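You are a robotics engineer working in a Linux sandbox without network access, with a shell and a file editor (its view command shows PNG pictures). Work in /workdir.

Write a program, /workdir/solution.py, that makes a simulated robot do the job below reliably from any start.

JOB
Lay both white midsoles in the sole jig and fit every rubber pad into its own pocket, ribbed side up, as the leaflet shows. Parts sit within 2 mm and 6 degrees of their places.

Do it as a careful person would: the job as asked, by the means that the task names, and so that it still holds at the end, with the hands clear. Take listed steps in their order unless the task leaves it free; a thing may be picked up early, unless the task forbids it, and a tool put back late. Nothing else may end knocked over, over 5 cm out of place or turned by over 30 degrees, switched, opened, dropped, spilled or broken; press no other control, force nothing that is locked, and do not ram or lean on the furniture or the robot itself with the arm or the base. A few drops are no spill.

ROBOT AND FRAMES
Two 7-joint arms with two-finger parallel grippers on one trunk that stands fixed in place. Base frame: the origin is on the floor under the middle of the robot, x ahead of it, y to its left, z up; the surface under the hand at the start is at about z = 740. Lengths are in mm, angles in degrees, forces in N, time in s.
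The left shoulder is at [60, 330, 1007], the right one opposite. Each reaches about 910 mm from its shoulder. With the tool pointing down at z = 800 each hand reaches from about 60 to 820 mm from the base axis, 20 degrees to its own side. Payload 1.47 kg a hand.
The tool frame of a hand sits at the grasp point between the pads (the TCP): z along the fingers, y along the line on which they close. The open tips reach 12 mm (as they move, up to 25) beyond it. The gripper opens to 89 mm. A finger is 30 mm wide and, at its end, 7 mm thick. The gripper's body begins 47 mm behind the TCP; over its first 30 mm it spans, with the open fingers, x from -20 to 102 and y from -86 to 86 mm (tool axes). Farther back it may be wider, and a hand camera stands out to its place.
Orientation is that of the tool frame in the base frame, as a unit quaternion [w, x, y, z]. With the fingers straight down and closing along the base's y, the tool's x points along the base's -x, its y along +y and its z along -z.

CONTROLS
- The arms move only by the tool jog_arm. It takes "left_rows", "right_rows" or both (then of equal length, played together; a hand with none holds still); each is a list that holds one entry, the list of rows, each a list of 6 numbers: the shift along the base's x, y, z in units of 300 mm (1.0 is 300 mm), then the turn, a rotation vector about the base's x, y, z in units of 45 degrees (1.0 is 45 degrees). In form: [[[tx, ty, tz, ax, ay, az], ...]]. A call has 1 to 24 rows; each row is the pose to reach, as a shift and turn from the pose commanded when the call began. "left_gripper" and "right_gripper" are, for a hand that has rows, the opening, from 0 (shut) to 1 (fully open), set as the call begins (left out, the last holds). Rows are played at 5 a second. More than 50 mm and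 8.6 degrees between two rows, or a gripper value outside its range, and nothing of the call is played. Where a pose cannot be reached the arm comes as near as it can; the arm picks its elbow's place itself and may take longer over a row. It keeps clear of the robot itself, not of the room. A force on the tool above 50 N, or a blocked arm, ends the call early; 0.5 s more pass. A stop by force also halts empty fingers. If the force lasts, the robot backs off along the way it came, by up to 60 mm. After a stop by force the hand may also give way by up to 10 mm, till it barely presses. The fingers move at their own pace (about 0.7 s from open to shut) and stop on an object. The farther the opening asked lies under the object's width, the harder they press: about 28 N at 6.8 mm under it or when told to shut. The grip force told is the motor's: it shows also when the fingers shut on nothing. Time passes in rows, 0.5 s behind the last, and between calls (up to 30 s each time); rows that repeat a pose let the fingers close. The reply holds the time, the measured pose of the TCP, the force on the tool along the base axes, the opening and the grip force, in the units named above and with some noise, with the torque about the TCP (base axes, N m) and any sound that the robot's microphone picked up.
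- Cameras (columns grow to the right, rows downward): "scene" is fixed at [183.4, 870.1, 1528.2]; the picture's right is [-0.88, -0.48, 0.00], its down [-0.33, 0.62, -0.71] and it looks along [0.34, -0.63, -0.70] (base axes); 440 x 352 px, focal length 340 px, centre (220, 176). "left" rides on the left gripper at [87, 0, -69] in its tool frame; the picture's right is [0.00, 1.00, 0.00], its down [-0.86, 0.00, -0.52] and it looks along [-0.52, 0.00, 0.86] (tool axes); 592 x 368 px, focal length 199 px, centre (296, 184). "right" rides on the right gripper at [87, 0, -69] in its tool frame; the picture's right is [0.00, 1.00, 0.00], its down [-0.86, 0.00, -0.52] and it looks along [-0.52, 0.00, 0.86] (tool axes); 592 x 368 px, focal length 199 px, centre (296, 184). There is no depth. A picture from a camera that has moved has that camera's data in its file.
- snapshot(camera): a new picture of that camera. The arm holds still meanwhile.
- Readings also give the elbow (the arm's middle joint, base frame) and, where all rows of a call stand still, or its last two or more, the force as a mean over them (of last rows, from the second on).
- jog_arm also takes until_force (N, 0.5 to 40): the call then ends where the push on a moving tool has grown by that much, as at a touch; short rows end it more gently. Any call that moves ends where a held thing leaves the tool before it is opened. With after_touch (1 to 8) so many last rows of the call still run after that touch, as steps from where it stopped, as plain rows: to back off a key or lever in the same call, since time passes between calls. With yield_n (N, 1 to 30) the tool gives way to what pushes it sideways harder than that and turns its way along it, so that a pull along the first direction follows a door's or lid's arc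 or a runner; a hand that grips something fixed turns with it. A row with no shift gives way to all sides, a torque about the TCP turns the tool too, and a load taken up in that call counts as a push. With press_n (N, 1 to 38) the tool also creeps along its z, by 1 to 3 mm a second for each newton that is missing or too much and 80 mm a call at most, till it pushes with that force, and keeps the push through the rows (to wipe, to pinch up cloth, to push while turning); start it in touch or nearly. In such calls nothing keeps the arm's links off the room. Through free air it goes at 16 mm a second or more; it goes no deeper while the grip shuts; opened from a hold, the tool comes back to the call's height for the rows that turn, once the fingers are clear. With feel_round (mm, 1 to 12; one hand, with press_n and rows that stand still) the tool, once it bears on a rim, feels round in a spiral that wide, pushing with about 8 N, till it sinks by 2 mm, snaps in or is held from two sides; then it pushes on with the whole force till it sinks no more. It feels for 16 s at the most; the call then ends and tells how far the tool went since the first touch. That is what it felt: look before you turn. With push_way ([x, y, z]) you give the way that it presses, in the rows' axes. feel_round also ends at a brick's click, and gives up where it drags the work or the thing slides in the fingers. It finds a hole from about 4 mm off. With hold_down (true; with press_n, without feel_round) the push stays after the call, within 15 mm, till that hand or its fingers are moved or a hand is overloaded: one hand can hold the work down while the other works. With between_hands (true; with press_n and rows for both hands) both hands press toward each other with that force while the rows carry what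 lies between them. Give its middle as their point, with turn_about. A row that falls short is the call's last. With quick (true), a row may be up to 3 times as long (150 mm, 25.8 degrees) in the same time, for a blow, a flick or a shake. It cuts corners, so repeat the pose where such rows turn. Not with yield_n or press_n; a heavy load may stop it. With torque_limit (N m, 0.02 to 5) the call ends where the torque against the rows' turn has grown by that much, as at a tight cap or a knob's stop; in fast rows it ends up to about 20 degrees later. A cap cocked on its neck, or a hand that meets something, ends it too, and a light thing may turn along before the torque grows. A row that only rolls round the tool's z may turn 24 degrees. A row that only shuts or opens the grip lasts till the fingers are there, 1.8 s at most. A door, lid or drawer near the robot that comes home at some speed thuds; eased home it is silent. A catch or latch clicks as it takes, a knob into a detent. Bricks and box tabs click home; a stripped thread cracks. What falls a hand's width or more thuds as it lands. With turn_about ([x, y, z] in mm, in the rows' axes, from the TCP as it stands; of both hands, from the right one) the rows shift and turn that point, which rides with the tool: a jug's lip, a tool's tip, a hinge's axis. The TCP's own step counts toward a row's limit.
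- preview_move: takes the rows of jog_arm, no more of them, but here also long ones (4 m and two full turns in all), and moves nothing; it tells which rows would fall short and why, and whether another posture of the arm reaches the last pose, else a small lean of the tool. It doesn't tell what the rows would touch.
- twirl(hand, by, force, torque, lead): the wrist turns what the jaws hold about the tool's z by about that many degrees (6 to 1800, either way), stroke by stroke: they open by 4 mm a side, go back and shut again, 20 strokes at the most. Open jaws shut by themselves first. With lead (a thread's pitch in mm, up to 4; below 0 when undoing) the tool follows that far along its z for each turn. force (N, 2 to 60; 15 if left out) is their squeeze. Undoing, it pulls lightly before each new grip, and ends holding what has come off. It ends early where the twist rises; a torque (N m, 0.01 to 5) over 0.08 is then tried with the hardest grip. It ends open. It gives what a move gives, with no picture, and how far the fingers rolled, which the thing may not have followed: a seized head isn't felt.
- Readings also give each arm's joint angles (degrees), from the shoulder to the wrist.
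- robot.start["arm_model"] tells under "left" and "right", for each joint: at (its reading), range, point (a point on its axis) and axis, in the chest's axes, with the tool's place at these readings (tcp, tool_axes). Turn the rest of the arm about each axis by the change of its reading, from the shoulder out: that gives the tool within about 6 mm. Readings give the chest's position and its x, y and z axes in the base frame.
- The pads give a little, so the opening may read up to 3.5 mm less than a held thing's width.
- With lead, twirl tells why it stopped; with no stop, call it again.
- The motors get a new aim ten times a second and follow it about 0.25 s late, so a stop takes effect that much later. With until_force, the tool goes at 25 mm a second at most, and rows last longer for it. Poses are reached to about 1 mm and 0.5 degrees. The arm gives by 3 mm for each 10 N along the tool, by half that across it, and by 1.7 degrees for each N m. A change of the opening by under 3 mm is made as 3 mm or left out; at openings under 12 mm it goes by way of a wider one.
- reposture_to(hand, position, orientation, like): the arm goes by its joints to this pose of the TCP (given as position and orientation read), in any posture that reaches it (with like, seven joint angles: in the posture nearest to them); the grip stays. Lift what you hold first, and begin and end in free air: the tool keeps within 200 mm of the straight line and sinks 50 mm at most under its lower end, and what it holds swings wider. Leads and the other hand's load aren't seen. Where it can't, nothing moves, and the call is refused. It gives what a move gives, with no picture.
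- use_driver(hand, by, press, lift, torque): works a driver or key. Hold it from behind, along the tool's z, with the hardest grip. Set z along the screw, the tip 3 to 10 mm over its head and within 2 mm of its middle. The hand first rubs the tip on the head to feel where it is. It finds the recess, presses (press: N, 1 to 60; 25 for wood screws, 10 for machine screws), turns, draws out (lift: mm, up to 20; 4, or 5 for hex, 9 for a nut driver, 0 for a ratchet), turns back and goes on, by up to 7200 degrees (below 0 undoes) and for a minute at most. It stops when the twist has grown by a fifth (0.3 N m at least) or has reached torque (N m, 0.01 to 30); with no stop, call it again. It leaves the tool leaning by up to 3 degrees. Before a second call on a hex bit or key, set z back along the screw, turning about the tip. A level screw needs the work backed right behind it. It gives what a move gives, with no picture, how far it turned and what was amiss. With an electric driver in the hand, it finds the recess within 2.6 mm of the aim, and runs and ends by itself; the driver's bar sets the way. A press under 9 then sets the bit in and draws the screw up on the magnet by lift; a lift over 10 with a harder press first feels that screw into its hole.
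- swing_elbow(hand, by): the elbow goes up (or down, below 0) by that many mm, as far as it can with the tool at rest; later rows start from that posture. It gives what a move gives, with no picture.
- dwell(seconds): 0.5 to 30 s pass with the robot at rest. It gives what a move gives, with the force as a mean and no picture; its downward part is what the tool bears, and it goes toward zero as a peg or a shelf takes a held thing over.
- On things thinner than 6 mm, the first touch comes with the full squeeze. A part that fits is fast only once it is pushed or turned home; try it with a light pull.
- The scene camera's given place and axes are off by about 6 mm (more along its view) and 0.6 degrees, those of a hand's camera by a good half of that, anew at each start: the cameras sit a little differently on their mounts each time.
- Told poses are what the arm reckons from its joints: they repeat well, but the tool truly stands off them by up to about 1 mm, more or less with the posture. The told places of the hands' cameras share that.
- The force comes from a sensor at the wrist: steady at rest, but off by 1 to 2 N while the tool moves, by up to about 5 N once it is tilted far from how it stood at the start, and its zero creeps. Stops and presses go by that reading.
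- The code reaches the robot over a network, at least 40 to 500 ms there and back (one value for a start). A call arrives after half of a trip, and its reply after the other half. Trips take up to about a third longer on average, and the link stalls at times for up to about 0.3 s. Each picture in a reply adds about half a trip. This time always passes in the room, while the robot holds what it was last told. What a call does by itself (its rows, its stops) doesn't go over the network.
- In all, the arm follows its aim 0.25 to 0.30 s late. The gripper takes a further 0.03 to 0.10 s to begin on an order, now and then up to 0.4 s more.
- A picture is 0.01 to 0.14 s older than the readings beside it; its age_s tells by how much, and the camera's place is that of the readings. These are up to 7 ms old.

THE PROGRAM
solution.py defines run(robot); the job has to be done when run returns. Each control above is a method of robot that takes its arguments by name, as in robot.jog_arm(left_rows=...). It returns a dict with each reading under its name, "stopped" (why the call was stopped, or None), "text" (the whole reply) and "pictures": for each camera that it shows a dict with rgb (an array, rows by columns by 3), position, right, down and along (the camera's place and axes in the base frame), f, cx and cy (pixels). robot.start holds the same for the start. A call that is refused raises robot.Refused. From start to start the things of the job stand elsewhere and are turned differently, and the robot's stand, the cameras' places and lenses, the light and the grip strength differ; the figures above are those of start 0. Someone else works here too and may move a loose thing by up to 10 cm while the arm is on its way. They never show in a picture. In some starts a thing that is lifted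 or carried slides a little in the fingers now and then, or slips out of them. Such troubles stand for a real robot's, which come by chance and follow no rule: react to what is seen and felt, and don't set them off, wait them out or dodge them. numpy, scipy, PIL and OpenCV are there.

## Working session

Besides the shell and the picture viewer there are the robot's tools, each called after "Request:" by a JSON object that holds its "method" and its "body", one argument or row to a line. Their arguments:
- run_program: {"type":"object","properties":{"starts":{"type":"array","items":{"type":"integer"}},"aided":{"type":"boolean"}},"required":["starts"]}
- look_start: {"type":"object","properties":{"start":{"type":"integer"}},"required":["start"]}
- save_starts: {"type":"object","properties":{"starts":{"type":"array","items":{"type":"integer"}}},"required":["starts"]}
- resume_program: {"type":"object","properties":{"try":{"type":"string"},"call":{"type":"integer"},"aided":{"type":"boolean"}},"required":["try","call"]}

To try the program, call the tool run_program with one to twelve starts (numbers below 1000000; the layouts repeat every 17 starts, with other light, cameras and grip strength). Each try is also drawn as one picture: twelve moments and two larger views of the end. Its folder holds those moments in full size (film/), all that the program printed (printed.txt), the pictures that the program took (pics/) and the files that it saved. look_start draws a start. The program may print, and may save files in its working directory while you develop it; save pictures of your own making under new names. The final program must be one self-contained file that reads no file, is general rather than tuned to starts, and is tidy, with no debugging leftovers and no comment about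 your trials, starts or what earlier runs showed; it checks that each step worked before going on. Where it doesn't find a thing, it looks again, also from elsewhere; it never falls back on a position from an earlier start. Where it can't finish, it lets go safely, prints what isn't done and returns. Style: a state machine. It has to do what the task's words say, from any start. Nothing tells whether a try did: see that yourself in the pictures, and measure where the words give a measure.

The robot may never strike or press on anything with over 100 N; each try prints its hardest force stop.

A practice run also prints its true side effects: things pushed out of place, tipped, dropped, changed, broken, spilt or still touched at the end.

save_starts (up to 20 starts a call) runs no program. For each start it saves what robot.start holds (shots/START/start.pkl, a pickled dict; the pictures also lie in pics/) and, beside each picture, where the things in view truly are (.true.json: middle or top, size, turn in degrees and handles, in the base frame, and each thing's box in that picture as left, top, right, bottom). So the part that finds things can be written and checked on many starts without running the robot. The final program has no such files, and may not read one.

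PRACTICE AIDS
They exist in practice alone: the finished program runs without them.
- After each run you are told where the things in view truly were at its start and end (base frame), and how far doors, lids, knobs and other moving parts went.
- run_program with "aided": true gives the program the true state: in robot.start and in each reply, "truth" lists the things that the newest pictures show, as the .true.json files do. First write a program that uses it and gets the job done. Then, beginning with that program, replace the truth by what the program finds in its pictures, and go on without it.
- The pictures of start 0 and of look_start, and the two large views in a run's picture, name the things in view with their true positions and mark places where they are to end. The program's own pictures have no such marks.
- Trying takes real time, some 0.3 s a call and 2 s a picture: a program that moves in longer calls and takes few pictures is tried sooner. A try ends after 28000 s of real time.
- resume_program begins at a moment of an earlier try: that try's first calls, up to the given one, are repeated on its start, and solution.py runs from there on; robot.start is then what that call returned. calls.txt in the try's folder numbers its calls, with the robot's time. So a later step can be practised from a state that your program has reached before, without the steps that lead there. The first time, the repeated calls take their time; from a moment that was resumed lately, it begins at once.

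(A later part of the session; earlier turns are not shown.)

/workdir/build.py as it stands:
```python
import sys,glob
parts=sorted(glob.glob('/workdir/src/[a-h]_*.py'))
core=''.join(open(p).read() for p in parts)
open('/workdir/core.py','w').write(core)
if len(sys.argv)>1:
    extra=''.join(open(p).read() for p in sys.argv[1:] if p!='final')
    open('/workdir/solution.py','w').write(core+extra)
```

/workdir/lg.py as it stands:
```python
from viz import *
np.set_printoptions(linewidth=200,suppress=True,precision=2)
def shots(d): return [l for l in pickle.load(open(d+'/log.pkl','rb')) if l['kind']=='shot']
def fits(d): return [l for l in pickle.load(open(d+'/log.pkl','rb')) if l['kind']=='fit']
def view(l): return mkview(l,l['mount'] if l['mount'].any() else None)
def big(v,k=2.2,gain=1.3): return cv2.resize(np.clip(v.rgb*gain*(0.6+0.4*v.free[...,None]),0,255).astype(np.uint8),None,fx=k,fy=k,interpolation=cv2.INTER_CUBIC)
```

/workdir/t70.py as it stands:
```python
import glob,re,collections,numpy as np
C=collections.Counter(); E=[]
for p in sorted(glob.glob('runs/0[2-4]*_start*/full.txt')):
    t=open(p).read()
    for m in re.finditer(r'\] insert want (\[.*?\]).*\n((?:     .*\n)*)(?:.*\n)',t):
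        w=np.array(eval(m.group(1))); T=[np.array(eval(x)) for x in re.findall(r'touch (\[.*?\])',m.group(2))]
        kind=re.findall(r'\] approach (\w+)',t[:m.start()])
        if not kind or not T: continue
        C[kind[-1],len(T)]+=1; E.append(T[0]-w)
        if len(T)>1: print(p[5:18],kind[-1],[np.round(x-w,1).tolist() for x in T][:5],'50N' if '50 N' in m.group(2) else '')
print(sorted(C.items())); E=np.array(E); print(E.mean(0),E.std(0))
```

```bash
cd /workdir && p=$(ls runs | tail -1 | cut -c1-3); for d in runs/${p}_*; do echo $d; grep -E "CREEP|gauge_sole:|centre:" $d/full.txt | cut -c1-140; grep fit_jig_rim $d/full.txt | awk '{printf "%s ", $4}'; echo; done; python t56.py $p | cut -c1-160; python t70.py | grep "^$p" | cut -c1-160
```

```text
runs/044_start129
[410 t=790] centre CREEP [(1, [0.62, 1.99, 0.43]), (-1, [1.29, 2.45, 0.53])]left[0.0, 0.0]
[416 t=802] choose CREEP [(1, [0.28, 0.66, -0.02]), (-1, [1.55, 2.58, 0.5])]left[0.0, 0.0]
[419 t=810] centre CREEP [(1, [0.12, 0.9, 0.07]), (-1, [1.11, 1.74, 0.39])]left[0.0, 0.0]
[425 t=822] choose CREEP [(1, [0.31, 0.86, -0.01]), (-1, [0.09, 0.55, -0.13])]left[0.0, 0.0]
0.97 0.97 0.99 0.99 
runs/044_start130
[410 t=744] choose CREEP [(1, [-0.02, -0.09, -0.19]), (-1, [-0.04, 1.82, 0.39])]right[0.0, 0.0]
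[413 t=751] centre CREEP [(1, [0.15, 0.06, -0.19]), (-1, [0.29, 1.86, 0.23])]right[0.0, 0.0]
[419 t=763] centre CREEP [(1, [0.53, 0.12, -0.18]), (-1, [0.29, 0.29, -0.4])]right[0.0, 0.0]
[425 t=773] choose CREEP [(1, [0.31, -0.1, -0.17]), (-1, [-0.28, -0.08, -0.07])]right[0.0, 0.0]
0.93 0.94 0.95 0.94 
runs/044_start131
[416 t=737] centre CREEP [(1, [0.72, 1.44, 0.34]), (-1, [0.35, 2.09, -0.38])]left[0.0, 0.0]
[422 t=748] centre CREEP [(1, [0.27, 0.78, 0.1]), (-1, [0.26, 2.19, -0.25])]left[0.0, 0.0]
[428 t=759] choose CREEP [(1, [0.26, 0.52, -0.17]), (-1, [0.26, 2.31, -0.33])]left[0.0, 0.0]
[431 t=766] centre CREEP [(1, [0.71, 0.75, -0.16]), (-1, [0.14, 2.21, -0.18])]left[0.0, 0.0]
[437 t=777] centre CREEP [(1, [0.77, 0.79, -0.13]), (-1, [0.27, 1.11, 0.12])]left[0.0, 0.0]
[443 t=788] centre CREEP [(1, [0.85, 0.58, -0.19]), (-1, [0.4, 0.09, -0.6])]left[0.0, 0.0]
[449 t=798] choose CREEP [(1, [0.81, 0.93, -0.18]), (-1, [0.13, 0.14, -0.24])]left[0.0, 0.0]
0.92 0.92 0.94 0.93 0.94 0.95 0.93 
runs/044_start132
[486 t=880] centre CREEP [(1, [-0.16, 1.8, 0.15]), (-1, [0.96, 2.31, 1.01])]right[0.0, 0.0]
[494 t=893] choose CREEP [(1, [0.09, 0.48, 0.16]), (-1, [1.14, 2.12, 0.95])]right[0.0, 0.0]
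[497 t=900] centre CREEP [(1, [0.21, 0.53, 0.16]), (-1, [1.21, 1.91, 0.85])]right[0.0, 0.0]
[503 t=912] centre CREEP [(1, [0.31, 0.59, 0.08]), (-1, [0.65, 0.75, 0.37])]right[0.0, 0.0]
[509 t=922] choose CREEP [(1, [0.15, 0.24, 0.04]), (-1, [-0.09, 0.43, -0.2])]right[0.0, 0.0]
0.95 0.95 0.94 0.92 0.95 
runs/044_start133
[390 t=835] centre CREEP [(1, [0.37, 1.96, 0.33]), (-1, [0.47, 2.63, 0.12])]right[0.0, 0.0]
[396 t=848] choose CREEP [(1, [0.1, 0.6, -0.05]), (-1, [0.18, 2.54, 0.16])]right[0.0, 0.0]
[399 t=857] centre CREEP [(1, [0.24, 0.95, -0.17]), (-1, [0.5, 2.04, -0.04])]right[0.0, 0.0]
[405 t=870] centre CREEP [(1, [0.5, 0.65, -0.13]), (-1, [0.21, 1.09, 0.1])]right[0.0, 0.0]
[411 t=882] centre CREEP [(1, [0.86, 1.06, -0.24]), (-1, [0.18, 0.23, -0.38])]right[0.0, 0.0]
[417 t=895] choose CREEP [(1, [0.53, 0.51, -0.15]), (-1, [0.21, 0.1, -0.35])]right[0.0, 0.0]
0.89 0.9 0.89 0.9 0.89 0.91 
runs/044_start134
[379 t=710] centre CREEP [(1, [-0.58, 1.48, -0.48]), (-1, [0.45, 1.86, -0.09])]left[0.0, 0.0]
[385 t=722] centre CREEP [(1, [-0.23, 0.21, -0.53]), (-1, [0.58, 2.02, -0.1])]left[0.0, 0.0]
[391 t=733] choose CREEP [(1, [0.19, -0.18, -0.07]), (-1, [0.58, 1.87, 0.07])]left[0.0, 0.0]
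[394 t=741] centre CREEP [(1, [0.11, 0.33, -0.15]), (-1, [0.14, 1.72, -0.04])]left[0.0, 0.0]
[400 t=752] choose CREEP [(1, [-0.31, 0.08, -0.18]), (-1, [-0.22, 0.08, -0.02])]left[0.0, 0.0]
0.94 0.92 0.95 0.97 0.95 
runs/044_start135
[415 t=870] centre CREEP [(1, [-0.13, 1.53, -0.11]), (-1, [-0.39, 1.05, 0.39])]left[0.0, 0.0]
[421 t=883] choose CREEP [(1, [-0.06, 0.04, -0.19]), (-1, [-0.83, 0.15, 0.34])]left[0.0, 0.0]
[424 t=891] choose CREEP [(1, [0.29, 0.37, -0.18]), (-1, [0.15, 0.32, 0.34])]left[0.0, 0.0]
1.0 1.0 1.0 
runs/044_start136
[435 t=900] centre CREEP [(1, [-0.07, 2.0, -0.03]), (-1, [-0.29, 2.39, -0.44])]left[0.0, 0.0]
[441 t=912] choose CREEP [(1, [-0.03, 0.88, -0.01]), (-1, [-0.5, 2.19, -0.5])]left[0.0, 0.0]
[444 t=919] centre CREEP [(1, [0.55, 0.9, 0.05]), (-1, [-0.34, 2.12, -0.4])]left[0.0, 0.0]
[450 t=932] centre CREEP [(1, [0.28, 0.49, 0.08]), (-1, [-0.22, 0.51, -0.37])]left[0.0, 0.0]
[456 t=944] centre CREEP [(1, [-0.02, 0.98, 0.04]), (-1, [-0.23, 0.38, -0.34])]left[0.0, 0.0]
[462 t=956] centre CREEP [(1, [0.35, 0.23, 0.12]), (-1, [-0.15, 0.61, -0.35])]left[0.0, 0.0]
[468 t=968] choose CREEP [(1, [0.68, 0.65, -0.02]), (-1, [0.27, -0.1, -0.31])]left[0.0, 0.0]
1.0 1.0 0.98 1.0 1.0 1.0 1.0 
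runs/044_start138
[448 t=802] centre CREEP [(1, [-0.05, 1.18, -0.12]), (-1, [-0.86, 1.79, -1.04])]right[12.0, 11.0]
[457 t=821] centre CREEP [(1, [-0.28, 0.68, -0.15]), (-1, [-1.05, 2.8, -0.53])]left[0.0, 0.0]
[463 t=832] choose CREEP [(1, [-0.04, 0.17, -0.22]), (-1, [-1.52, 2.98, -0.47])]left[0.0, 0.0]
[466 t=840] centre CREEP [(1, [0.23, -0.48, -0.26]), (-1, [-0.89, 1.9, -1.11])]left[0.0, 0.0]
[472 t=851] choose CREEP [(1, [-0.32, 0.01, -0.28]), (-1, [-0.29, 0.62, -0.17])]left[0.0, 0.0]
1.0 0.9 0.88 0.91 0.93 
044_start129 12 [[0.2, 0.4, 0.0], [0.2, 0.4, -0.0]]
044_start130 12 [[0.2, -0.6, 0.0], [0.2, -0.6, -0.0]]
044_start131 12 [[0.2, 0.4, 0.0], [0.2, -0.6, -0.0]]
044_start132 12 [[0.2, -0.6, 0.0], [0.2, 0.4, -0.0]]
044_start133 12 [[0.2, 0.4, 0.0], [0.2, -0.6, -0.0]]
044_start134 12 [[0.2, 0.4, 0.0], [0.2, 0.4, -0.0]]
044_start135 12 [[0.3, 0.3, 0.0], [-0.8, 0.4, -0.0]]
044_start136 12 [[0.2, 0.4, 0.0], [-0.8, -0.6, -0.0]]
044_start138 12 [[0.2, 0.4, 0.0], [0.2, 0.4, -0.0]]
sole mean [0.13 0.05 0.  ] min [-0.8  -0.62 -0.  ] max [ 0.27  0.42 -0.  ]
arch mean [ -0.06  -0.21   0.06 770.     0.  ] min [ -1.28  -1.04  -1.   770.     0.  ] max [  0.72   0.05   1.   770.     0.  ]
heel mean [ -0.15  -0.38   0.   770.     0.  ] min [ -0.59  -1.27  -1.   770.     0.  ] max [  0.74  -0.24   1.   770.     0.  ]
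outer mean [  0.04  -0.07  -0.44 770.     0.  ] min [ -0.8   -1.07  -1.   770.     0.  ] max [  0.73   1.26   1.   770.     0.  ]
inner mean [ -0.09  -0.29  -0.33 770.     0.  ] min [ -0.76  -0.85  -1.   770.     0.  ] max [  0.59   0.15  -0.   770.     0.  ]
toe mean [  0.35   0.92  -0.17 770.     0.  ] min [ -1.1   -0.36  -1.   770.     0.  ] max [  1.44   1.64  -0.   770.     0.  ]
flex mean [ -0.31   0.22  -0.17 770.     0.  ] min [ -0.75  -0.45  -1.   770.     0.  ] max [  0.31   0.56  -0.   770.     0.  ]
{'name': 'sole jig', 'centre': [590.0, 110.0, 753.0], 'size': [230.0, 250.0, 26.0], 'yaw': -90.0, 'tilt': 0, 'foot_top_z': [740.0, 766.0]}
044_start129/ inner [[-0.0, -0.1, 3.1], [-0.1, -0.1, -0.7]] 
044_start129/ toe [[-0.8, 0.5, 4.6], [-0.9, -0.1, 0.6]] 
044_start129/ toe [[-0.0, -0.1, 3.9], [0.4, -0.5, 0.4]] 
044_start130/ outer [[-0.0, 0.0, 3.2], [-0.4, 0.2, 2.0]] 
044_start130/ inner [[0.3, -0.4, 3.3], [0.8, -0.0, 2.9], [-0.4, 0.9, -0.6]] 
044_start130/ toe [[0.4, -0.1, 3.4], [0.4, 0.0, 2.2]] 
044_start131/ outer [[0.2, 0.4, 3.5], [0.1, -0.3, -0.1]] 
044_start131/ inner [[-0.0, -0.1, 3.1], [-0.3, 0.3, -0.2]] 
044_start132/ sole [[-1.8, -1.2, 5.2], [0.6, -0.3, 6.3], [2.5, 0.1, 6.3], [-0.9, -0.6, 6.0], [0.2, 0.7, 6.1]] 
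044_start132/ heel [[-0.2, -1.1, 4.8], [-0.4, 0.4, -0.2]] 
044_start132/ inner [[0.2, 0.2, 3.7], [0.2, 0.4, 0.2]] 
044_start133/ heel [[0.1, -0.8, 4.2], [-0.1, -0.6, 0.2]] 
044_start133/ toe [[0.6, -0.5, 3.7], [-0.1, -0.1, 0.3]] 
044_start134/ inner [[-0.0, 0.2, 2.9], [0.3, -0.3, -0.3]] 
044_start134/ toe [[0.4, 0.0, 3.3], [0.6, -0.4, 0.2]] 
044_start135/ inner [[0.6, -0.6, 3.7], [0.1, -0.3, 0.1]] 
044_start135/ toe [[0.4, -0.2, 3.5], [0.5, -0.2, 0.2]] 
044_start135/ toe [[0.2, 0.2, 3.4], [0.1, 0.4, -0.7]] 
044_start135/ flex [[0.6, -0.2, 4.4], [0.3, -0.3, 3.9]] 
044_start138/ inner [[0.4, -0.6, 4.1], [0.1, -0.3, 0.3]] 
044_start138/ toe [[0.2, 0.3, 6.0], [0.5, 0.1, 6.0], [0.1, 1.4, 5.9], [-0.1, 1.2, 5.8], [-0.3, -1.2, 5.9]] 
```

```bash
cd /workdir && grep -n -B22 -A16 "does not go" runs/044_start132/full.txt | cut -c1-190 | head -48; echo; grep -n -B26 -A6 "does not go" runs/044_start138/full.txt | cut -c1-190 | head -40
```

```text
16-[47 t=94] locate 
17-      swing_elbow [45.3, 38.5, -21.4, 81.4, 14.6, 62.7, 132.4] 106.8
18-[51 t=111] gauge_bed 
19-      reposture_to [-18.1, -3.7, -0.3, 124.1, 0.0, 59.9, 91.8] 119.9
20-     fit fit_beds q 0.98 n 363 mis 0.06 d [1.3, -0.4, 0.0, 0.3, 0.0, 0.0]
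21-[56 t=125] approach sole -1 at [610.4, -184.2, 739.4, 272.9, 0.0, 0.0] right line 0 w 54.1 flip 0 pitch 0 depth 12.0 -> -1 [640.9, -44.2, 751.4, 270.0, 0.0, 0.0]
22-     fit approach q 1.0 n 535 mis 0.03 d [0.4, -0.2, 0.0, 0.4, -0.0, 0.0]
23-[58 t=128] grip 
24-     touch [594.2, -190.3, 759.8] f [0.2, 0.2, 0.6] w 66.0 
25-     truth midsole off [0.2, -0.6, 0.6] tilt 0 z [740.0, 758.0]
26-     fit fit_held q 0.83 n 467 mis 0.16 d [0.0, 0.0, -0.0, -0.2, -0.0, -0.0]
27-[63 t=136] carry 
28-[65 t=140] aim 
29-     truth midsole off [-0.6, 0.2, -0.5] tilt 0 z [785.0, 803.0]
30-     fit fit_held q 0.95 n 468 mis 0.03 d [0.0, -0.0, -0.7, 0.1, 0.1, -0.0]
31-     fit fit_beds q 1.0 n 142 mis 0.02 d [-0.4, -0.0, 0.0, 0.0, 0.0, 0.0]
32-[66 t=140] insert want [625.07, -50.57, 780.04] tilt 0 w 54.0
33-     touch [623.3, -51.8, 785.2] f [-3.6, -1.8, 1.5] w 53.3 
34-     touch [625.7, -50.9, 786.3] f [1.1, -1.5, 1.6] w 52.8 
35-     touch [627.6, -50.5, 786.3] f [0.4, 0.0, 0.8] w 52.8 
36-     touch [624.2, -51.2, 786.0] f [-0.3, 0.0, 0.9] w 52.8 
37-     touch [625.3, -49.9, 786.1] f [0.6, -1.3, 0.8] w 52.8 
38:insert: the sole does not go into its seat
39-[76 t=159] recover 
40-[78 t=161] carry 
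41-[80 t=164] lay_down 
42-     STOPTEXT 81 None
43-     touch [621.0, -171.5, 784.8] f [0.0, 0.0, -0.7] w 52.8 NONE
44-     touch [621.5, -171.7, 767.2] f [-0.1, -0.1, 0.9] w 52.8 
45-[84 t=175] choose 
46-[84 t=175] locate 
47-[86 t=177] gauge_bed 
48-     fit fit_beds q 0.98 n 329 mis 0.08 d [0.0, 0.1, 0.0, 0.1, 0.0, 0.0]
49-[88 t=180] approach sole -1 at [642.8, -169.3, 739.4, 262.1, 0.0, 0.0] right line 0 w 54.1 flip 0 pitch 0 depth 12.0 -> -1 [642.5, -44.6, 751.4, 270.3, 0.0, 0.0]
50-     fit approach q 0.99 n 539 mis 0.03 d [0.0, -0.4, 0.0, -0.0, 0.0, 0.0]
51-[90 t=182] grip 
52-     touch [624.7, -173.1, 759.8] f [0.2, 0.3, 0.4] w 66.0 
53-     truth midsole off [0.1, -0.3, 0.6] tilt 0 z [740.0, 758.0]
54-     fit fit_held q 0.83 n 466 mis 0.14 d [-0.1, -0.1, -0.0, 0.1, -0.0, -0.0]

280-     touch [619.9, -76.6, 786.4] f [0.4, 0.4, -0.1] w 22.9 NONE
281-     touch [619.9, -76.9, 770.1] f [0.2, 0.4, 0.1] w 22.9 
282-[324 t=585] choose 
283-[324 t=585] locate 
284-[326 t=588] approach toe -1 at [619.6, -73.2, 739.6, -129.2, 0.0, 0.0] left line -104 w 23.5 flip 0 pitch 0 depth 4.5 -> -1 [675.9, 55.0, 764.6, 269.5, 0.0, 0.0]
285-     fit approach q 1.0 n 167 mis 0.02 d [0.1, -0.4, -0.0, -0.5, -0.0, -0.0]
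286-[329 t=598] grip 
287-     touch [624.7, -73.7, 764.7] f [0.0, 0.0, 0.4] w 36.0 
288-     truth toe pad off [1.3, 0.6, 0.4] tilt 0 z [740.0, 750.0]
289-     fit fit_held q 0.94 n 94 mis 0.09 d [-0.3, -0.3, -0.0, 0.0, -0.0, 0.0]
290-[334 t=605] carry 
291-[336 t=609] aim 
292-     truth toe pad off [1.0, 1.0, 0.5] tilt 0 z [785.0, 796.0]
293-     fit fit_held q 0.94 n 94 mis 0.13 d [0.1, 0.2, -0.0, 0.0, -0.0, 0.0]
294-     fit refit_sole q 0.97 n 172 mis 0.05 d [0.5, 0.2, -0.0, 0.1, 0.0, -0.0]
295-[337 t=609] insert want [680.61, 59.43, 795.17] tilt 0 w 22.9
296-     touch [680.8, 59.7, 801.2] f [0.2, -0.1, 0.8] w 22.9 
297-     touch [681.1, 59.5, 801.2] f [-0.3, 0.3, 1.0] w 22.9 
298-     touch [680.7, 60.8, 801.1] f [0.2, 0.1, 0.9] w 22.9 
299-     touch [680.5, 60.6, 801.0] f [-0.3, 0.0, 1.1] w 22.9 
300-     touch [680.3, 58.2, 801.1] f [0.2, 0.3, 0.8] w 22.9 
301-     touch [680.4, 58.0, 801.0] f [0.0, -0.2, 0.9] w 22.9 
302-     touch [679.4, 60.6, 801.3] f [-0.2, 0.3, 1.1] w 22.9 
303-     touch [679.4, 60.3, 801.1] f [-0.2, 0.4, 0.5] w 22.9 
304-     touch [681.8, 59.2, 801.4] f [-0.1, 0.0, 0.5] w 22.9 
305-     touch [681.9, 59.1, 801.4] f [0.2, -0.2, 0.7] w 22.9 
306:insert: the toe does not go into its seat
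307-[352 t=633] recover 
308-[354 t=635] carry 
309-[356 t=638] lay_down 
310-     touch [624.3, -69.4, 785.8] f [-0.1, 0.3, 0.4] w 22.9 NONE
311-     touch [624.4, -69.4, 771.0] f [0.2, -0.1, 0.2] w 22.9 
312-[360 t=649] choose 
```

```bash
cd /workdir && python build.py final && cp solution.py bak/final_045.py && awk 'length>120{print FILENAME": "FNR}' solution.py; python -m pyflakes solution.py 2>&1 | head; grep -n -i -E "truth|pickle|open\(|trial|debug|start [0-9]" solution.py | head; wc -l solution.py
```

```text
python3.13: No module named pyflakes
2153 solution.py
```

Request:
{"method": "run_program", "body": {
  "starts": [2044,2045,2046,2047,2048,2049,2050,2051,2052]
}}

```text
start 2044: the program ran to its end; ended at 971 s after 515 calls; force stops 0; side effects: none; picture: runs/045_start2044/film.png
truly, at the start (base frame, mm): sole jig middle [590.0, -40.0, 753.0], turned -90.0 degrees; midsole middle [594.0, 197.0, 749.0], turned -99.0 degrees; heel pad middle [822.0, 382.0, 745.0], turned 14.0 degrees; arch plate middle [679.0, 314.0, 745.0], turned -136.0 degrees; inner ball pad middle [584.0, -337.0, 745.0], turned 23.0 degrees; outer ball pad middle [379.0, 161.0, 745.0], turned 44.0 degrees; flex pad middle [634.0, -396.0, 745.0], turned -2.0 degrees; toe pad middle [599.0, 372.0, 745.0], turned 131.0 degrees; midsole middle [590.0, -224.0, 749.0], turned -94.0 degrees; heel pad middle [770.0, -425.0, 745.0], turned 113.0 degrees; arch plate middle [424.0, -281.0, 745.0], turned -92.0 degrees; inner ball pad middle [793.0, 248.0, 745.0], turned -32.0 degrees; outer ball pad middle [343.0, -134.0, 745.0], turned -150.0 degrees; flex pad middle [406.0, 314.0, 745.0], turned -173.0 degrees; toe pad middle [466.0, -385.0, 745.0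], turned 139.0 degrees; leaflet middle [856.0, -27.0, 873.0], turned -98.0 degrees
truly, at the end (base frame, mm): sole jig middle [590.0, -40.0, 753.0], turned -90.0 degrees; midsole middle [592.0, 14.0, 761.0], turned -90.0 degrees; heel pad middle [515.0, 16.0, 770.0], turned -90.0 degrees; arch plate middle [572.0, 20.0, 770.0], turned -90.0 degrees; inner ball pad middle [629.0, -3.0, 770.0], turned -91.0 degrees; outer ball pad middle [620.0, 33.0, 770.0], turned -90.0 degrees; flex pad middle [653.0, 14.0, 770.0], turned -89.0 degrees; toe pad middle [676.0, 14.0, 770.0], turned -90.0 degrees; midsole middle [592.0, -94.0, 761.0], turned -90.0 degrees; heel pad middle [516.0, -96.0, 770.0], turned -90.0 degrees; arch plate middle [573.0, -101.0, 770.0], turned -90.0 degrees; inner ball pad middle [629.0, -76.0, 770.0], turned -89.0 degrees; outer ball pad middle [620.0, -113.0, 770.0], turned -90.0 degrees; flex pad middle [652.0, -94.0, 770.0], turned -90.0 degrees; toe pad middle [676.0, -94.0, 770.0], turned -90.0 degrees; leaflet middle [856.0, -27.0, 873.0], turned -98.0 degrees
sole -1 is in
sole +1 is in
arch +1 is in
arch -1 is in
carry: the right hand stopped on its way (stopped in row 11 (right hand): the held thing left the tool; the commanded pose is now the measured one)
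heel -1 is in
heel +1 is in
outer +1 is in
approach: the outer is no longer where it was
locate: no outer where one was expected
outer -1 is in
inner +1 is in
inner -1 is in
toe +1 is in
toe -1 is in
carry: the right hand stopped on its way (stopped in row 11 (right hand): the held thing left the tool; the commanded pose is now the measured one)
carry: the right hand stopped on its way (stopped in row 9 (right hand): the held thing left the tool; the commanded pose is now the measured one)
flex +1 is in
flex -1 is in
All parts are in their places.

start 2045: the program ran to its end; ended at 857 s after 460 calls; force stops 0; side effects: none; picture: runs/045_start2045/film.png
truly, at the start (base frame, mm): sole jig middle [590.0, -40.0, 753.0], turned -90.0 degrees; midsole middle [528.0, 178.0, 749.0], turned -92.0 degrees; heel pad middle [654.0, 263.0, 745.0], turned -177.0 degrees; arch plate middle [767.0, 377.0, 745.0], turned -23.0 degrees; inner ball pad middle [410.0, -355.0, 745.0], turned -144.0 degrees; outer ball pad middle [685.0, 384.0, 745.0], turned 69.0 degrees; flex pad middle [671.0, -429.0, 745.0], turned 7.0 degrees; toe pad middle [421.0, 334.0, 745.0], turned 19.0 degrees; midsole middle [549.0, -226.0, 749.0], turned -95.0 degrees; heel pad middle [873.0, -391.0, 745.0], turned -79.0 degrees; arch plate middle [513.0, -364.0, 745.0], turned -83.0 degrees; inner ball pad middle [676.0, 155.0, 745.0], turned 133.0 degrees; outer ball pad middle [819.0, -301.0, 745.0], turned 123.0 degrees; flex pad middle [413.0, 417.0, 745.0], turned -155.0 degrees; toe pad middle [605.0, -326.0, 745.0], turned -55.0 degrees
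truly, at the end (base frame, mm): sole jig middle [590.0, -40.0, 753.0], turned -90.0 degrees; midsole middle [592.0, 14.0, 761.0], turned -90.0 degrees; heel pad middle [516.0, 16.0, 770.0], turned -90.0 degrees; arch plate middle [573.0, 20.0, 770.0], turned -90.0 degrees; inner ball pad middle [629.0, -3.0, 770.0], turned -90.0 degrees; outer ball pad middle [621.0, 33.0, 770.0], turned -90.0 degrees; flex pad middle [653.0, 14.0, 770.0], turned -90.0 degrees; toe pad middle [677.0, 13.0, 770.0], turned -90.0 degrees; midsole middle [592.0, -94.0, 761.0], turned -90.0 degrees; heel pad middle [516.0, -96.0, 770.0], turned -91.0 degrees; arch plate middle [573.0, -100.0, 770.0], turned -90.0 degrees; inner ball pad middle [630.0, -77.0, 770.0], turned -90.0 degrees; outer ball pad middle [621.0, -113.0, 770.0], turned -90.0 degrees; flex pad middle [652.0, -95.0, 770.0], turned -90.0 degrees; toe pad middle [676.0, -94.0, 770.0], turned -90.0 degrees
sole -1 is in
carry: the left hand stopped on its way (stopped in row 3 (left hand): the held thing left the tool; the commanded pose is now the measured one)
sole +1 is in
arch +1 is in
arch -1 is in
heel -1 is in
heel +1 is in
outer +1 is in
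outer -1 is in
inner +1 is in
inner -1 is in
toe +1 is in
toe -1 is in
carry: the right hand stopped on its way (stopped in row 18 (right hand): the held thing left the tool; the commanded pose is now the measured one)
flex +1 is in
flex -1 is in
All parts are in their places.

start 2046: the program ran to its end; ended at 947 s after 489 calls; force stops 0; side effects: none; picture: runs/045_start2046/film.png
truly, at the start (base frame, mm): sole jig middle [627.0, 130.0, 753.0], turned -174.0 degrees; midsole middle [324.0, 331.0, 749.0], turned -9.0 degrees; heel pad middle [663.0, 436.0, 745.0], turned 84.0 degrees; arch plate middle [765.0, 412.0, 745.0], turned 151.0 degrees; inner ball pad middle [564.0, -261.0, 745.0], turned -18.0 degrees; outer ball pad middle [663.0, 321.0, 745.0], turned -79.0 degrees; flex pad middle [588.0, -188.0, 745.0], turned 29.0 degrees; toe pad middle [432.0, 109.0, 745.0], turned 64.0 degrees; midsole middle [602.0, -86.0, 749.0], turned -97.0 degrees; heel pad middle [796.0, -215.0, 745.0], turned 32.0 degrees; arch plate middle [441.0, -114.0, 745.0], turned -95.0 degrees; inner ball pad middle [506.0, 452.0, 745.0], turned 42.0 degrees; outer ball pad middle [317.0, -93.0, 745.0], turned -103.0 degrees; flex pad middle [850.0, 396.0, 745.0], turned 159.0 degrees; toe pad middle [678.0, -182.0, 745.0], turned -34.0 degrees
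truly, at the end (base frame, mm): sole jig middle [627.0, 130.0, 753.0], turned -174.0 degrees; midsole middle [681.0, 134.0, 761.0], turned -174.0 degrees; heel pad middle [675.0, 209.0, 770.0], turned -174.0 degrees; arch plate middle [685.0, 153.0, 770.0], turned -174.0 degrees; inner ball pad middle [667.0, 94.0, 770.0], turned -175.0 degrees; outer ball pad middle [703.0, 107.0, 770.0], turned -175.0 degrees; flex pad middle [688.0, 74.0, 770.0], turned -174.0 degrees; toe pad middle [689.0, 50.0, 770.0], turned -174.0 degrees; midsole middle [574.0, 123.0, 761.0], turned -175.0 degrees; heel pad middle [565.0, 199.0, 770.0], turned -174.0 degrees; arch plate middle [566.0, 141.0, 770.0], turned -174.0 degrees; inner ball pad middle [595.0, 88.0, 770.0], turned -174.0 degrees; outer ball pad middle [558.0, 92.0, 770.0], turned -174.0 degrees; flex pad middle [579.0, 63.0, 770.0], turned -174.0 degrees; toe pad middle [582.0, 40.0, 770.0], turned -174.0 degrees
sole -1 is in
sole +1 is in
arch +1 is in
arch -1 is in
heel -1 is in
heel +1 is in
locate: no outer where one was expected
outer +1 is in
outer -1 is in
inner +1 is in
inner -1 is in
toe +1 is in
toe -1 is in
flex +1 is in
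flex -1 is in
All parts are in their places.

start 2047: the program ran to its end; ended at 848 s after 434 calls; force stops 0; side effects: none; picture: runs/045_start2047/film.png
truly, at the start (base frame, mm): sole jig middle [590.0, 10.0, 753.0], turned -90.0 degrees; midsole middle [636.0, 193.0, 749.0], turned -94.0 degrees; heel pad middle [557.0, 308.0, 745.0], turned 23.0 degrees; arch plate middle [540.0, 433.0, 745.0], turned 6.0 degrees; inner ball pad middle [644.0, -366.0, 745.0], turned -82.0 degrees; outer ball pad middle [829.0, 296.0, 745.0], turned 141.0 degrees; flex pad middle [673.0, -285.0, 745.0], turned 21.0 degrees; toe pad middle [372.0, 66.0, 745.0], turned 58.0 degrees; midsole middle [620.0, -185.0, 749.0], turned -91.0 degrees; heel pad middle [481.0, -355.0, 745.0], turned -30.0 degrees; arch plate middle [574.0, -274.0, 745.0], turned -107.0 degrees; inner ball pad middle [729.0, 445.0, 745.0], turned 170.0 degrees; outer ball pad middle [809.0, -257.0, 745.0], turned -174.0 degrees; flex pad middle [393.0, 236.0, 745.0], turned 19.0 degrees; toe pad middle [306.0, -129.0, 745.0], turned 43.0 degrees
truly, at the end (base frame, mm): sole jig middle [590.0, 10.0, 753.0], turned -90.0 degrees; midsole middle [592.0, 64.0, 761.0], turned -90.0 degrees; heel pad middle [516.0, 66.0, 770.0], turned -90.0 degrees; arch plate middle [573.0, 70.0, 770.0], turned -90.0 degrees; inner ball pad middle [629.0, 47.0, 770.0], turned -91.0 degrees; outer ball pad middle [620.0, 83.0, 770.0], turned -90.0 degrees; flex pad middle [652.0, 65.0, 770.0], turned -90.0 degrees; toe pad middle [676.0, 64.0, 770.0], turned -91.0 degrees; midsole middle [592.0, -44.0, 761.0], turned -90.0 degrees; heel pad middle [516.0, -46.0, 770.0], turned -90.0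 degrees; arch plate middle [572.0, -50.0, 770.0], turned -90.0 degrees; inner ball pad middle [629.0, -26.0, 770.0], turned -90.0 degrees; outer ball pad middle [620.0, -63.0, 770.0], turned -90.0 degrees; flex pad middle [652.0, -45.0, 770.0], turned -90.0 degrees; toe pad middle [676.0, -44.0, 770.0], turned -90.0 degrees
sole +1 is in
sole -1 is in
arch -1 is in
arch +1 is in
heel +1 is in
heel -1 is in
outer -1 is in
outer +1 is in
inner -1 is in
inner +1 is in
toe -1 is in
toe +1 is in
flex -1 is in
flex +1 is in
All parts are in their places.

start 2048: the program ran to its end; ended at 1021 s after 528 calls; force stops 0; side effects: none; picture: runs/045_start2048/film.png
truly, at the start (base frame, mm): sole jig middle [640.0, 60.0, 753.0], turned -90.0 degrees; midsole middle [678.0, 253.0, 749.0], turned -92.0 degrees; heel pad middle [482.0, 327.0, 745.0], turned 141.0 degrees; arch plate middle [615.0, 458.0, 745.0], turned 57.0 degrees; inner ball pad middle [786.0, -211.0, 745.0], turned -133.0 degrees; outer ball pad middle [650.0, 384.0, 745.0], turned -93.0 degrees; flex pad middle [659.0, -199.0, 745.0], turned 22.0 degrees; toe pad middle [579.0, 346.0, 745.0], turned -40.0 degrees; midsole middle [481.0, -129.0, 749.0], turned 99.0 degrees; heel pad middle [404.0, -242.0, 745.0], turned -67.0 degrees; arch plate middle [569.0, -252.0, 745.0], turned -100.0 degrees; inner ball pad middle [831.0, 408.0, 745.0], turned -22.0 degrees; outer ball pad middle [772.0, -147.0, 745.0], turned 38.0 degrees; flex pad middle [512.0, 466.0, 745.0], turned 3.0 degrees; toe pad middle [675.0, -305.0, 745.0], turned 14.0 degrees
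truly, at the end (base frame, mm): sole jig middle [584.0, 71.0, 753.0], turned -90.0 degrees; midsole middle [585.0, 126.0, 761.0], turned -90.0 degrees; heel pad middle [509.0, 127.0, 770.0], turned -90.0 degrees; arch plate middle [566.0, 131.0, 770.0], turned -90.0 degrees; inner ball pad middle [623.0, 108.0, 770.0], turned -91.0 degrees; outer ball pad middle [614.0, 145.0, 770.0], turned -90.0 degrees; flex pad middle [647.0, 126.0, 770.0], turned -90.0 degrees; toe pad middle [670.0, 125.0, 770.0], turned -90.0 degrees; midsole middle [586.0, 17.0, 761.0], turned -90.0 degrees; heel pad middle [510.0, 15.0, 770.0], turned -90.0 degrees; arch plate middle [567.0, 11.0, 770.0], turned -90.0 degrees; inner ball pad middle [624.0, 35.0, 770.0], turned -89.0 degrees; outer ball pad middle [616.0, -2.0, 770.0], turned -89.0 degrees; flex pad middle [647.0, 17.0, 770.0], turned -90.0 degrees; toe pad middle [671.0, 18.0, 770.0], turned -89.0 degrees
calibrate: the jig is not felt where it was seen
sole +1 is in
carry: the left hand stopped on its way (stopped in row 6 (left hand): the held thing left the tool; the commanded pose is now the measured one)
sole -1 is in
arch -1 is in
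arch +1 is in
carry: the left hand stopped on its way (stopped in row 3 (left hand): the held thing left the tool; the commanded pose is now the measured one)
heel +1 is in
heel -1 is in
outer -1 is in
outer +1 is in
inner -1 is in
inner +1 is in
toe -1 is in
toe +1 is in
flex -1 is in
flex +1 is in
All parts are in their places.

start 2049: the program ran to its end; ended at 825 s after 442 calls; force stops 0; side effects: none; picture: runs/045_start2049/film.png
truly, at the start (base frame, mm): sole jig middle [590.0, -40.0, 753.0], turned -90.0 degrees; midsole middle [500.0, 165.0, 749.0], turned -89.0 degrees; heel pad middle [382.0, -54.0, 745.0], turned 137.0 degrees; arch plate middle [751.0, 392.0, 745.0], turned 56.0 degrees; inner ball pad middle [620.0, -305.0, 745.0], turned 174.0 degrees; outer ball pad middle [449.0, 308.0, 745.0], turned 49.0 degrees; flex pad middle [537.0, -397.0, 745.0], turned 38.0 degrees; toe pad middle [522.0, 274.0, 745.0], turned 104.0 degrees; midsole middle [586.0, -222.0, 749.0], turned -89.0 degrees; heel pad middle [920.0, -377.0, 745.0], turned 115.0 degrees; arch plate middle [433.0, -241.0, 745.0], turned -78.0 degrees; inner ball pad middle [640.0, 267.0, 745.0], turned -155.0 degrees; outer ball pad middle [801.0, -308.0, 745.0], turned -163.0 degrees; flex pad middle [381.0, 58.0, 745.0], turned 136.0 degrees; toe pad middle [407.0, -171.0, 745.0], turned -64.0 degrees
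truly, at the end (base frame, mm): sole jig middle [590.0, -40.0, 753.0], turned -90.0 degrees; midsole middle [592.0, 14.0, 761.0], turned -90.0 degrees; heel pad middle [517.0, -96.0, 770.0], turned -90.0 degrees; arch plate middle [573.0, 19.0, 770.0], turned -90.0 degrees; inner ball pad middle [630.0, -4.0, 770.0], turned -90.0 degrees; outer ball pad middle [621.0, 33.0, 770.0], turned -91.0 degrees; flex pad middle [653.0, 14.0, 770.0], turned -90.0 degrees; toe pad middle [677.0, 13.0, 770.0], turned -90.0 degrees; midsole middle [592.0, -94.0, 761.0], turned -90.0 degrees; heel pad middle [516.0, 16.0, 770.0], turned -90.0 degrees; arch plate middle [573.0, -100.0, 770.0], turned -90.0 degrees; inner ball pad middle [630.0, -76.0, 770.0], turned -89.0 degrees; outer ball pad middle [622.0, -114.0, 770.0], turned -89.0 degrees; flex pad middle [654.0, -94.0, 770.0], turned -90.0 degrees; toe pad middle [677.0, -94.0, 770.0], turned -90.0 degrees
sole -1 is in
sole +1 is in
arch +1 is in
arch -1 is in
heel -1 is in
locate: no heel where one was expected
carry: the right hand stopped on its way (stopped in row 11 (right hand): the held thing left the tool; the commanded pose is now the measured one)
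aim: the heel has slid in the fingers
heel +1 is in
outer +1 is in
outer -1 is in
inner +1 is in
inner -1 is in
toe +1 is in
toe -1 is in
flex -1 is in
flex +1 is in
All parts are in their places.

start 2050: the program ran to its end; ended at 850 s after 446 calls; force stops 0; side effects: none; picture: runs/045_start2050/film.png
truly, at the start (base frame, mm): sole jig middle [590.0, 60.0, 753.0], turned -90.0 degrees; midsole middle [617.0, 249.0, 749.0], turned -100.0 degrees; heel pad middle [602.0, 455.0, 745.0], turned -129.0 degrees; arch plate middle [798.0, 444.0, 745.0], turned 53.0 degrees; inner ball pad middle [704.0, -151.0, 745.0], turned -149.0 degrees; outer ball pad middle [610.0, 385.0, 745.0], turned 59.0 degrees; flex pad middle [550.0, -326.0, 745.0], turned 0.0 degrees; toe pad middle [359.0, 426.0, 745.0], turned 128.0 degrees; midsole middle [541.0, -128.0, 749.0], turned -93.0 degrees; heel pad middle [657.0, -227.0, 745.0], turned 89.0 degrees; arch plate middle [470.0, -210.0, 745.0], turned -73.0 degrees; inner ball pad middle [693.0, 404.0, 745.0], turned -129.0 degrees; outer ball pad middle [802.0, -205.0, 745.0], turned -28.0 degrees; flex pad middle [778.0, 335.0, 745.0], turned 94.0 degrees; toe pad middle [442.0, -317.0, 745.0], turned 136.0 degrees
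truly, at the end (base frame, mm): sole jig middle [590.0, 60.0, 753.0], turned -90.0 degrees; midsole middle [592.0, 114.0, 761.0], turned -90.0 degrees; heel pad middle [516.0, 116.0, 770.0], turned -91.0 degrees; arch plate middle [572.0, 119.0, 770.0], turned -90.0 degrees; inner ball pad middle [630.0, 95.0, 770.0], turned -90.0 degrees; outer ball pad middle [621.0, 133.0, 770.0], turned -90.0 degrees; flex pad middle [653.0, 114.0, 770.0], turned -91.0 degrees; toe pad middle [676.0, 113.0, 770.0], turned -91.0 degrees; midsole middle [592.0, 6.0, 761.0], turned -90.0 degrees; heel pad middle [515.0, 5.0, 770.0], turned -90.0 degrees; arch plate middle [572.0, 1.0, 770.0], turned -90.0 degrees; inner ball pad middle [629.0, 24.0, 770.0], turned -90.0 degrees; outer ball pad middle [620.0, -13.0, 770.0], turned -90.0 degrees; flex pad middle [652.0, 6.0, 770.0], turned -90.0 degrees; toe pad middle [676.0, 7.0, 770.0], turned -90.0 degrees
sole +1 is in
sole -1 is in
arch -1 is in
arch +1 is in
heel +1 is in
heel -1 is in
outer -1 is in
outer +1 is in
inner -1 is in
inner +1 is in
toe -1 is in
toe +1 is in
flex -1 is in
flex +1 is in
All parts are in their places.

start 2051: the program ran to its end; ended at 794 s after 436 calls; force stops 0; side effects: none; picture: runs/045_start2051/film.png
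truly, at the start (base frame, mm): sole jig middle [590.0, -40.0, 753.0], turned -90.0 degrees; midsole middle [512.0, 182.0, 749.0], turned -85.0 degrees; heel pad middle [390.0, 42.0, 745.0], turned 60.0 degrees; arch plate middle [705.0, 132.0, 745.0], turned -124.0 degrees; inner ball pad middle [901.0, -300.0, 745.0], turned 122.0 degrees; outer ball pad middle [408.0, 271.0, 745.0], turned -10.0 degrees; flex pad middle [657.0, -422.0, 745.0], turned 9.0 degrees; toe pad middle [530.0, 353.0, 745.0], turned 120.0 degrees; midsole middle [508.0, -234.0, 749.0], turned -100.0 degrees; heel pad middle [506.0, -414.0, 745.0], turned 153.0 degrees; arch plate middle [470.0, -331.0, 745.0], turned -90.0 degrees; inner ball pad middle [803.0, 237.0, 745.0], turned 68.0 degrees; outer ball pad middle [664.0, -279.0, 745.0], turned 163.0 degrees; flex pad middle [702.0, 223.0, 745.0], turned -115.0 degrees; toe pad middle [339.0, -404.0, 745.0], turned -88.0 degrees
truly, at the end (base frame, mm): sole jig middle [590.0, -40.0, 753.0], turned -90.0 degrees; midsole middle [592.0, 14.0, 761.0], turned -90.0 degrees; heel pad middle [516.0, 16.0, 770.0], turned -90.0 degrees; arch plate middle [572.0, 20.0, 770.0], turned -90.0 degrees; inner ball pad middle [630.0, -4.0, 770.0], turned -90.0 degrees; outer ball pad middle [620.0, 33.0, 770.0], turned -90.0 degrees; flex pad middle [653.0, 15.0, 770.0], turned -90.0 degrees; toe pad middle [677.0, 14.0, 770.0], turned -91.0 degrees; midsole middle [591.0, -94.0, 761.0], turned -90.0 degrees; heel pad middle [515.0, -96.0, 770.0], turned -90.0 degrees; arch plate middle [572.0, -100.0, 770.0], turned -90.0 degrees; inner ball pad middle [630.0, -75.0, 770.0], turned -89.0 degrees; outer ball pad middle [620.0, -113.0, 770.0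], turned -89.0 degrees; flex pad middle [652.0, -94.0, 770.0], turned -90.0 degrees; toe pad middle [676.0, -93.0, 770.0], turned -90.0 degrees
sole -1 is in
sole +1 is in
arch +1 is in
arch -1 is in
heel -1 is in
heel +1 is in
outer +1 is in
outer -1 is in
inner +1 is in
aim: the inner has slid in the fingers
inner -1 is in
toe -1 is in
toe +1 is in
flex -1 is in
flex +1 is in
All parts are in their places.

start 2052: the program ran to its end; ended at 746 s after 408 calls; force stops 0; side effects: none; picture: runs/045_start2052/film.png
truly, at the start (base frame, mm): sole jig middle [590.0, 10.0, 753.0], turned -90.0 degrees; midsole middle [604.0, 198.0, 749.0], turned -82.0 degrees; heel pad middle [395.0, 130.0, 745.0], turned 96.0 degrees; arch plate middle [711.0, 352.0, 745.0], turned -89.0 degrees; inner ball pad middle [360.0, -311.0, 745.0], turned -68.0 degrees; outer ball pad middle [466.0, 402.0, 745.0], turned 31.0 degrees; flex pad middle [638.0, -374.0, 745.0], turned -18.0 degrees; toe pad middle [524.0, 309.0, 745.0], turned -110.0 degrees; midsole middle [580.0, -173.0, 749.0], turned -84.0 degrees; heel pad middle [728.0, -320.0, 745.0], turned -109.0 degrees; arch plate middle [526.0, -327.0, 745.0], turned -88.0 degrees; inner ball pad middle [763.0, 281.0, 745.0], turned -68.0 degrees; outer ball pad middle [864.0, -382.0, 745.0], turned -16.0 degrees; flex pad middle [391.0, 371.0, 745.0], turned -55.0 degrees; toe pad middle [323.0, -185.0, 745.0], turned 177.0 degrees
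truly, at the end (base frame, mm): sole jig middle [590.0, 10.0, 753.0], turned -90.0 degrees; midsole middle [592.0, 64.0, 761.0], turned -90.0 degrees; heel pad middle [515.0, 66.0, 770.0], turned -90.0 degrees; arch plate middle [572.0, 70.0, 770.0], turned -90.0 degrees; inner ball pad middle [629.0, 46.0, 770.0], turned -91.0 degrees; outer ball pad middle [620.0, 83.0, 770.0], turned -91.0 degrees; flex pad middle [653.0, 64.0, 770.0], turned -90.0 degrees; toe pad middle [676.0, 63.0, 770.0], turned -90.0 degrees; midsole middle [592.0, -44.0, 761.0], turned -90.0 degrees; heel pad middle [515.0, -46.0, 770.0], turned -89.0 degrees; arch plate middle [572.0, -50.0, 770.0], turned -91.0 degrees; inner ball pad middle [629.0, -26.0, 770.0], turned -90.0 degrees; outer ball pad middle [620.0, -63.0, 770.0], turned -90.0 degrees; flex pad middle [652.0, -45.0, 770.0], turned -90.0 degrees; toe pad middle [675.0, -44.0, 770.0], turned -90.0 degrees
sole -1 is in
sole +1 is in
arch +1 is in
arch -1 is in
heel -1 is in
heel +1 is in
outer +1 is in
outer -1 is in
inner +1 is in
inner -1 is in
carry: the left hand stopped on its way (stopped in row 3 (left hand): the held thing left the tool; the commanded pose is now the measured one)
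toe +1 is in
toe -1 is in
flex +1 is in
flex -1 is in
All parts are in their places.
```

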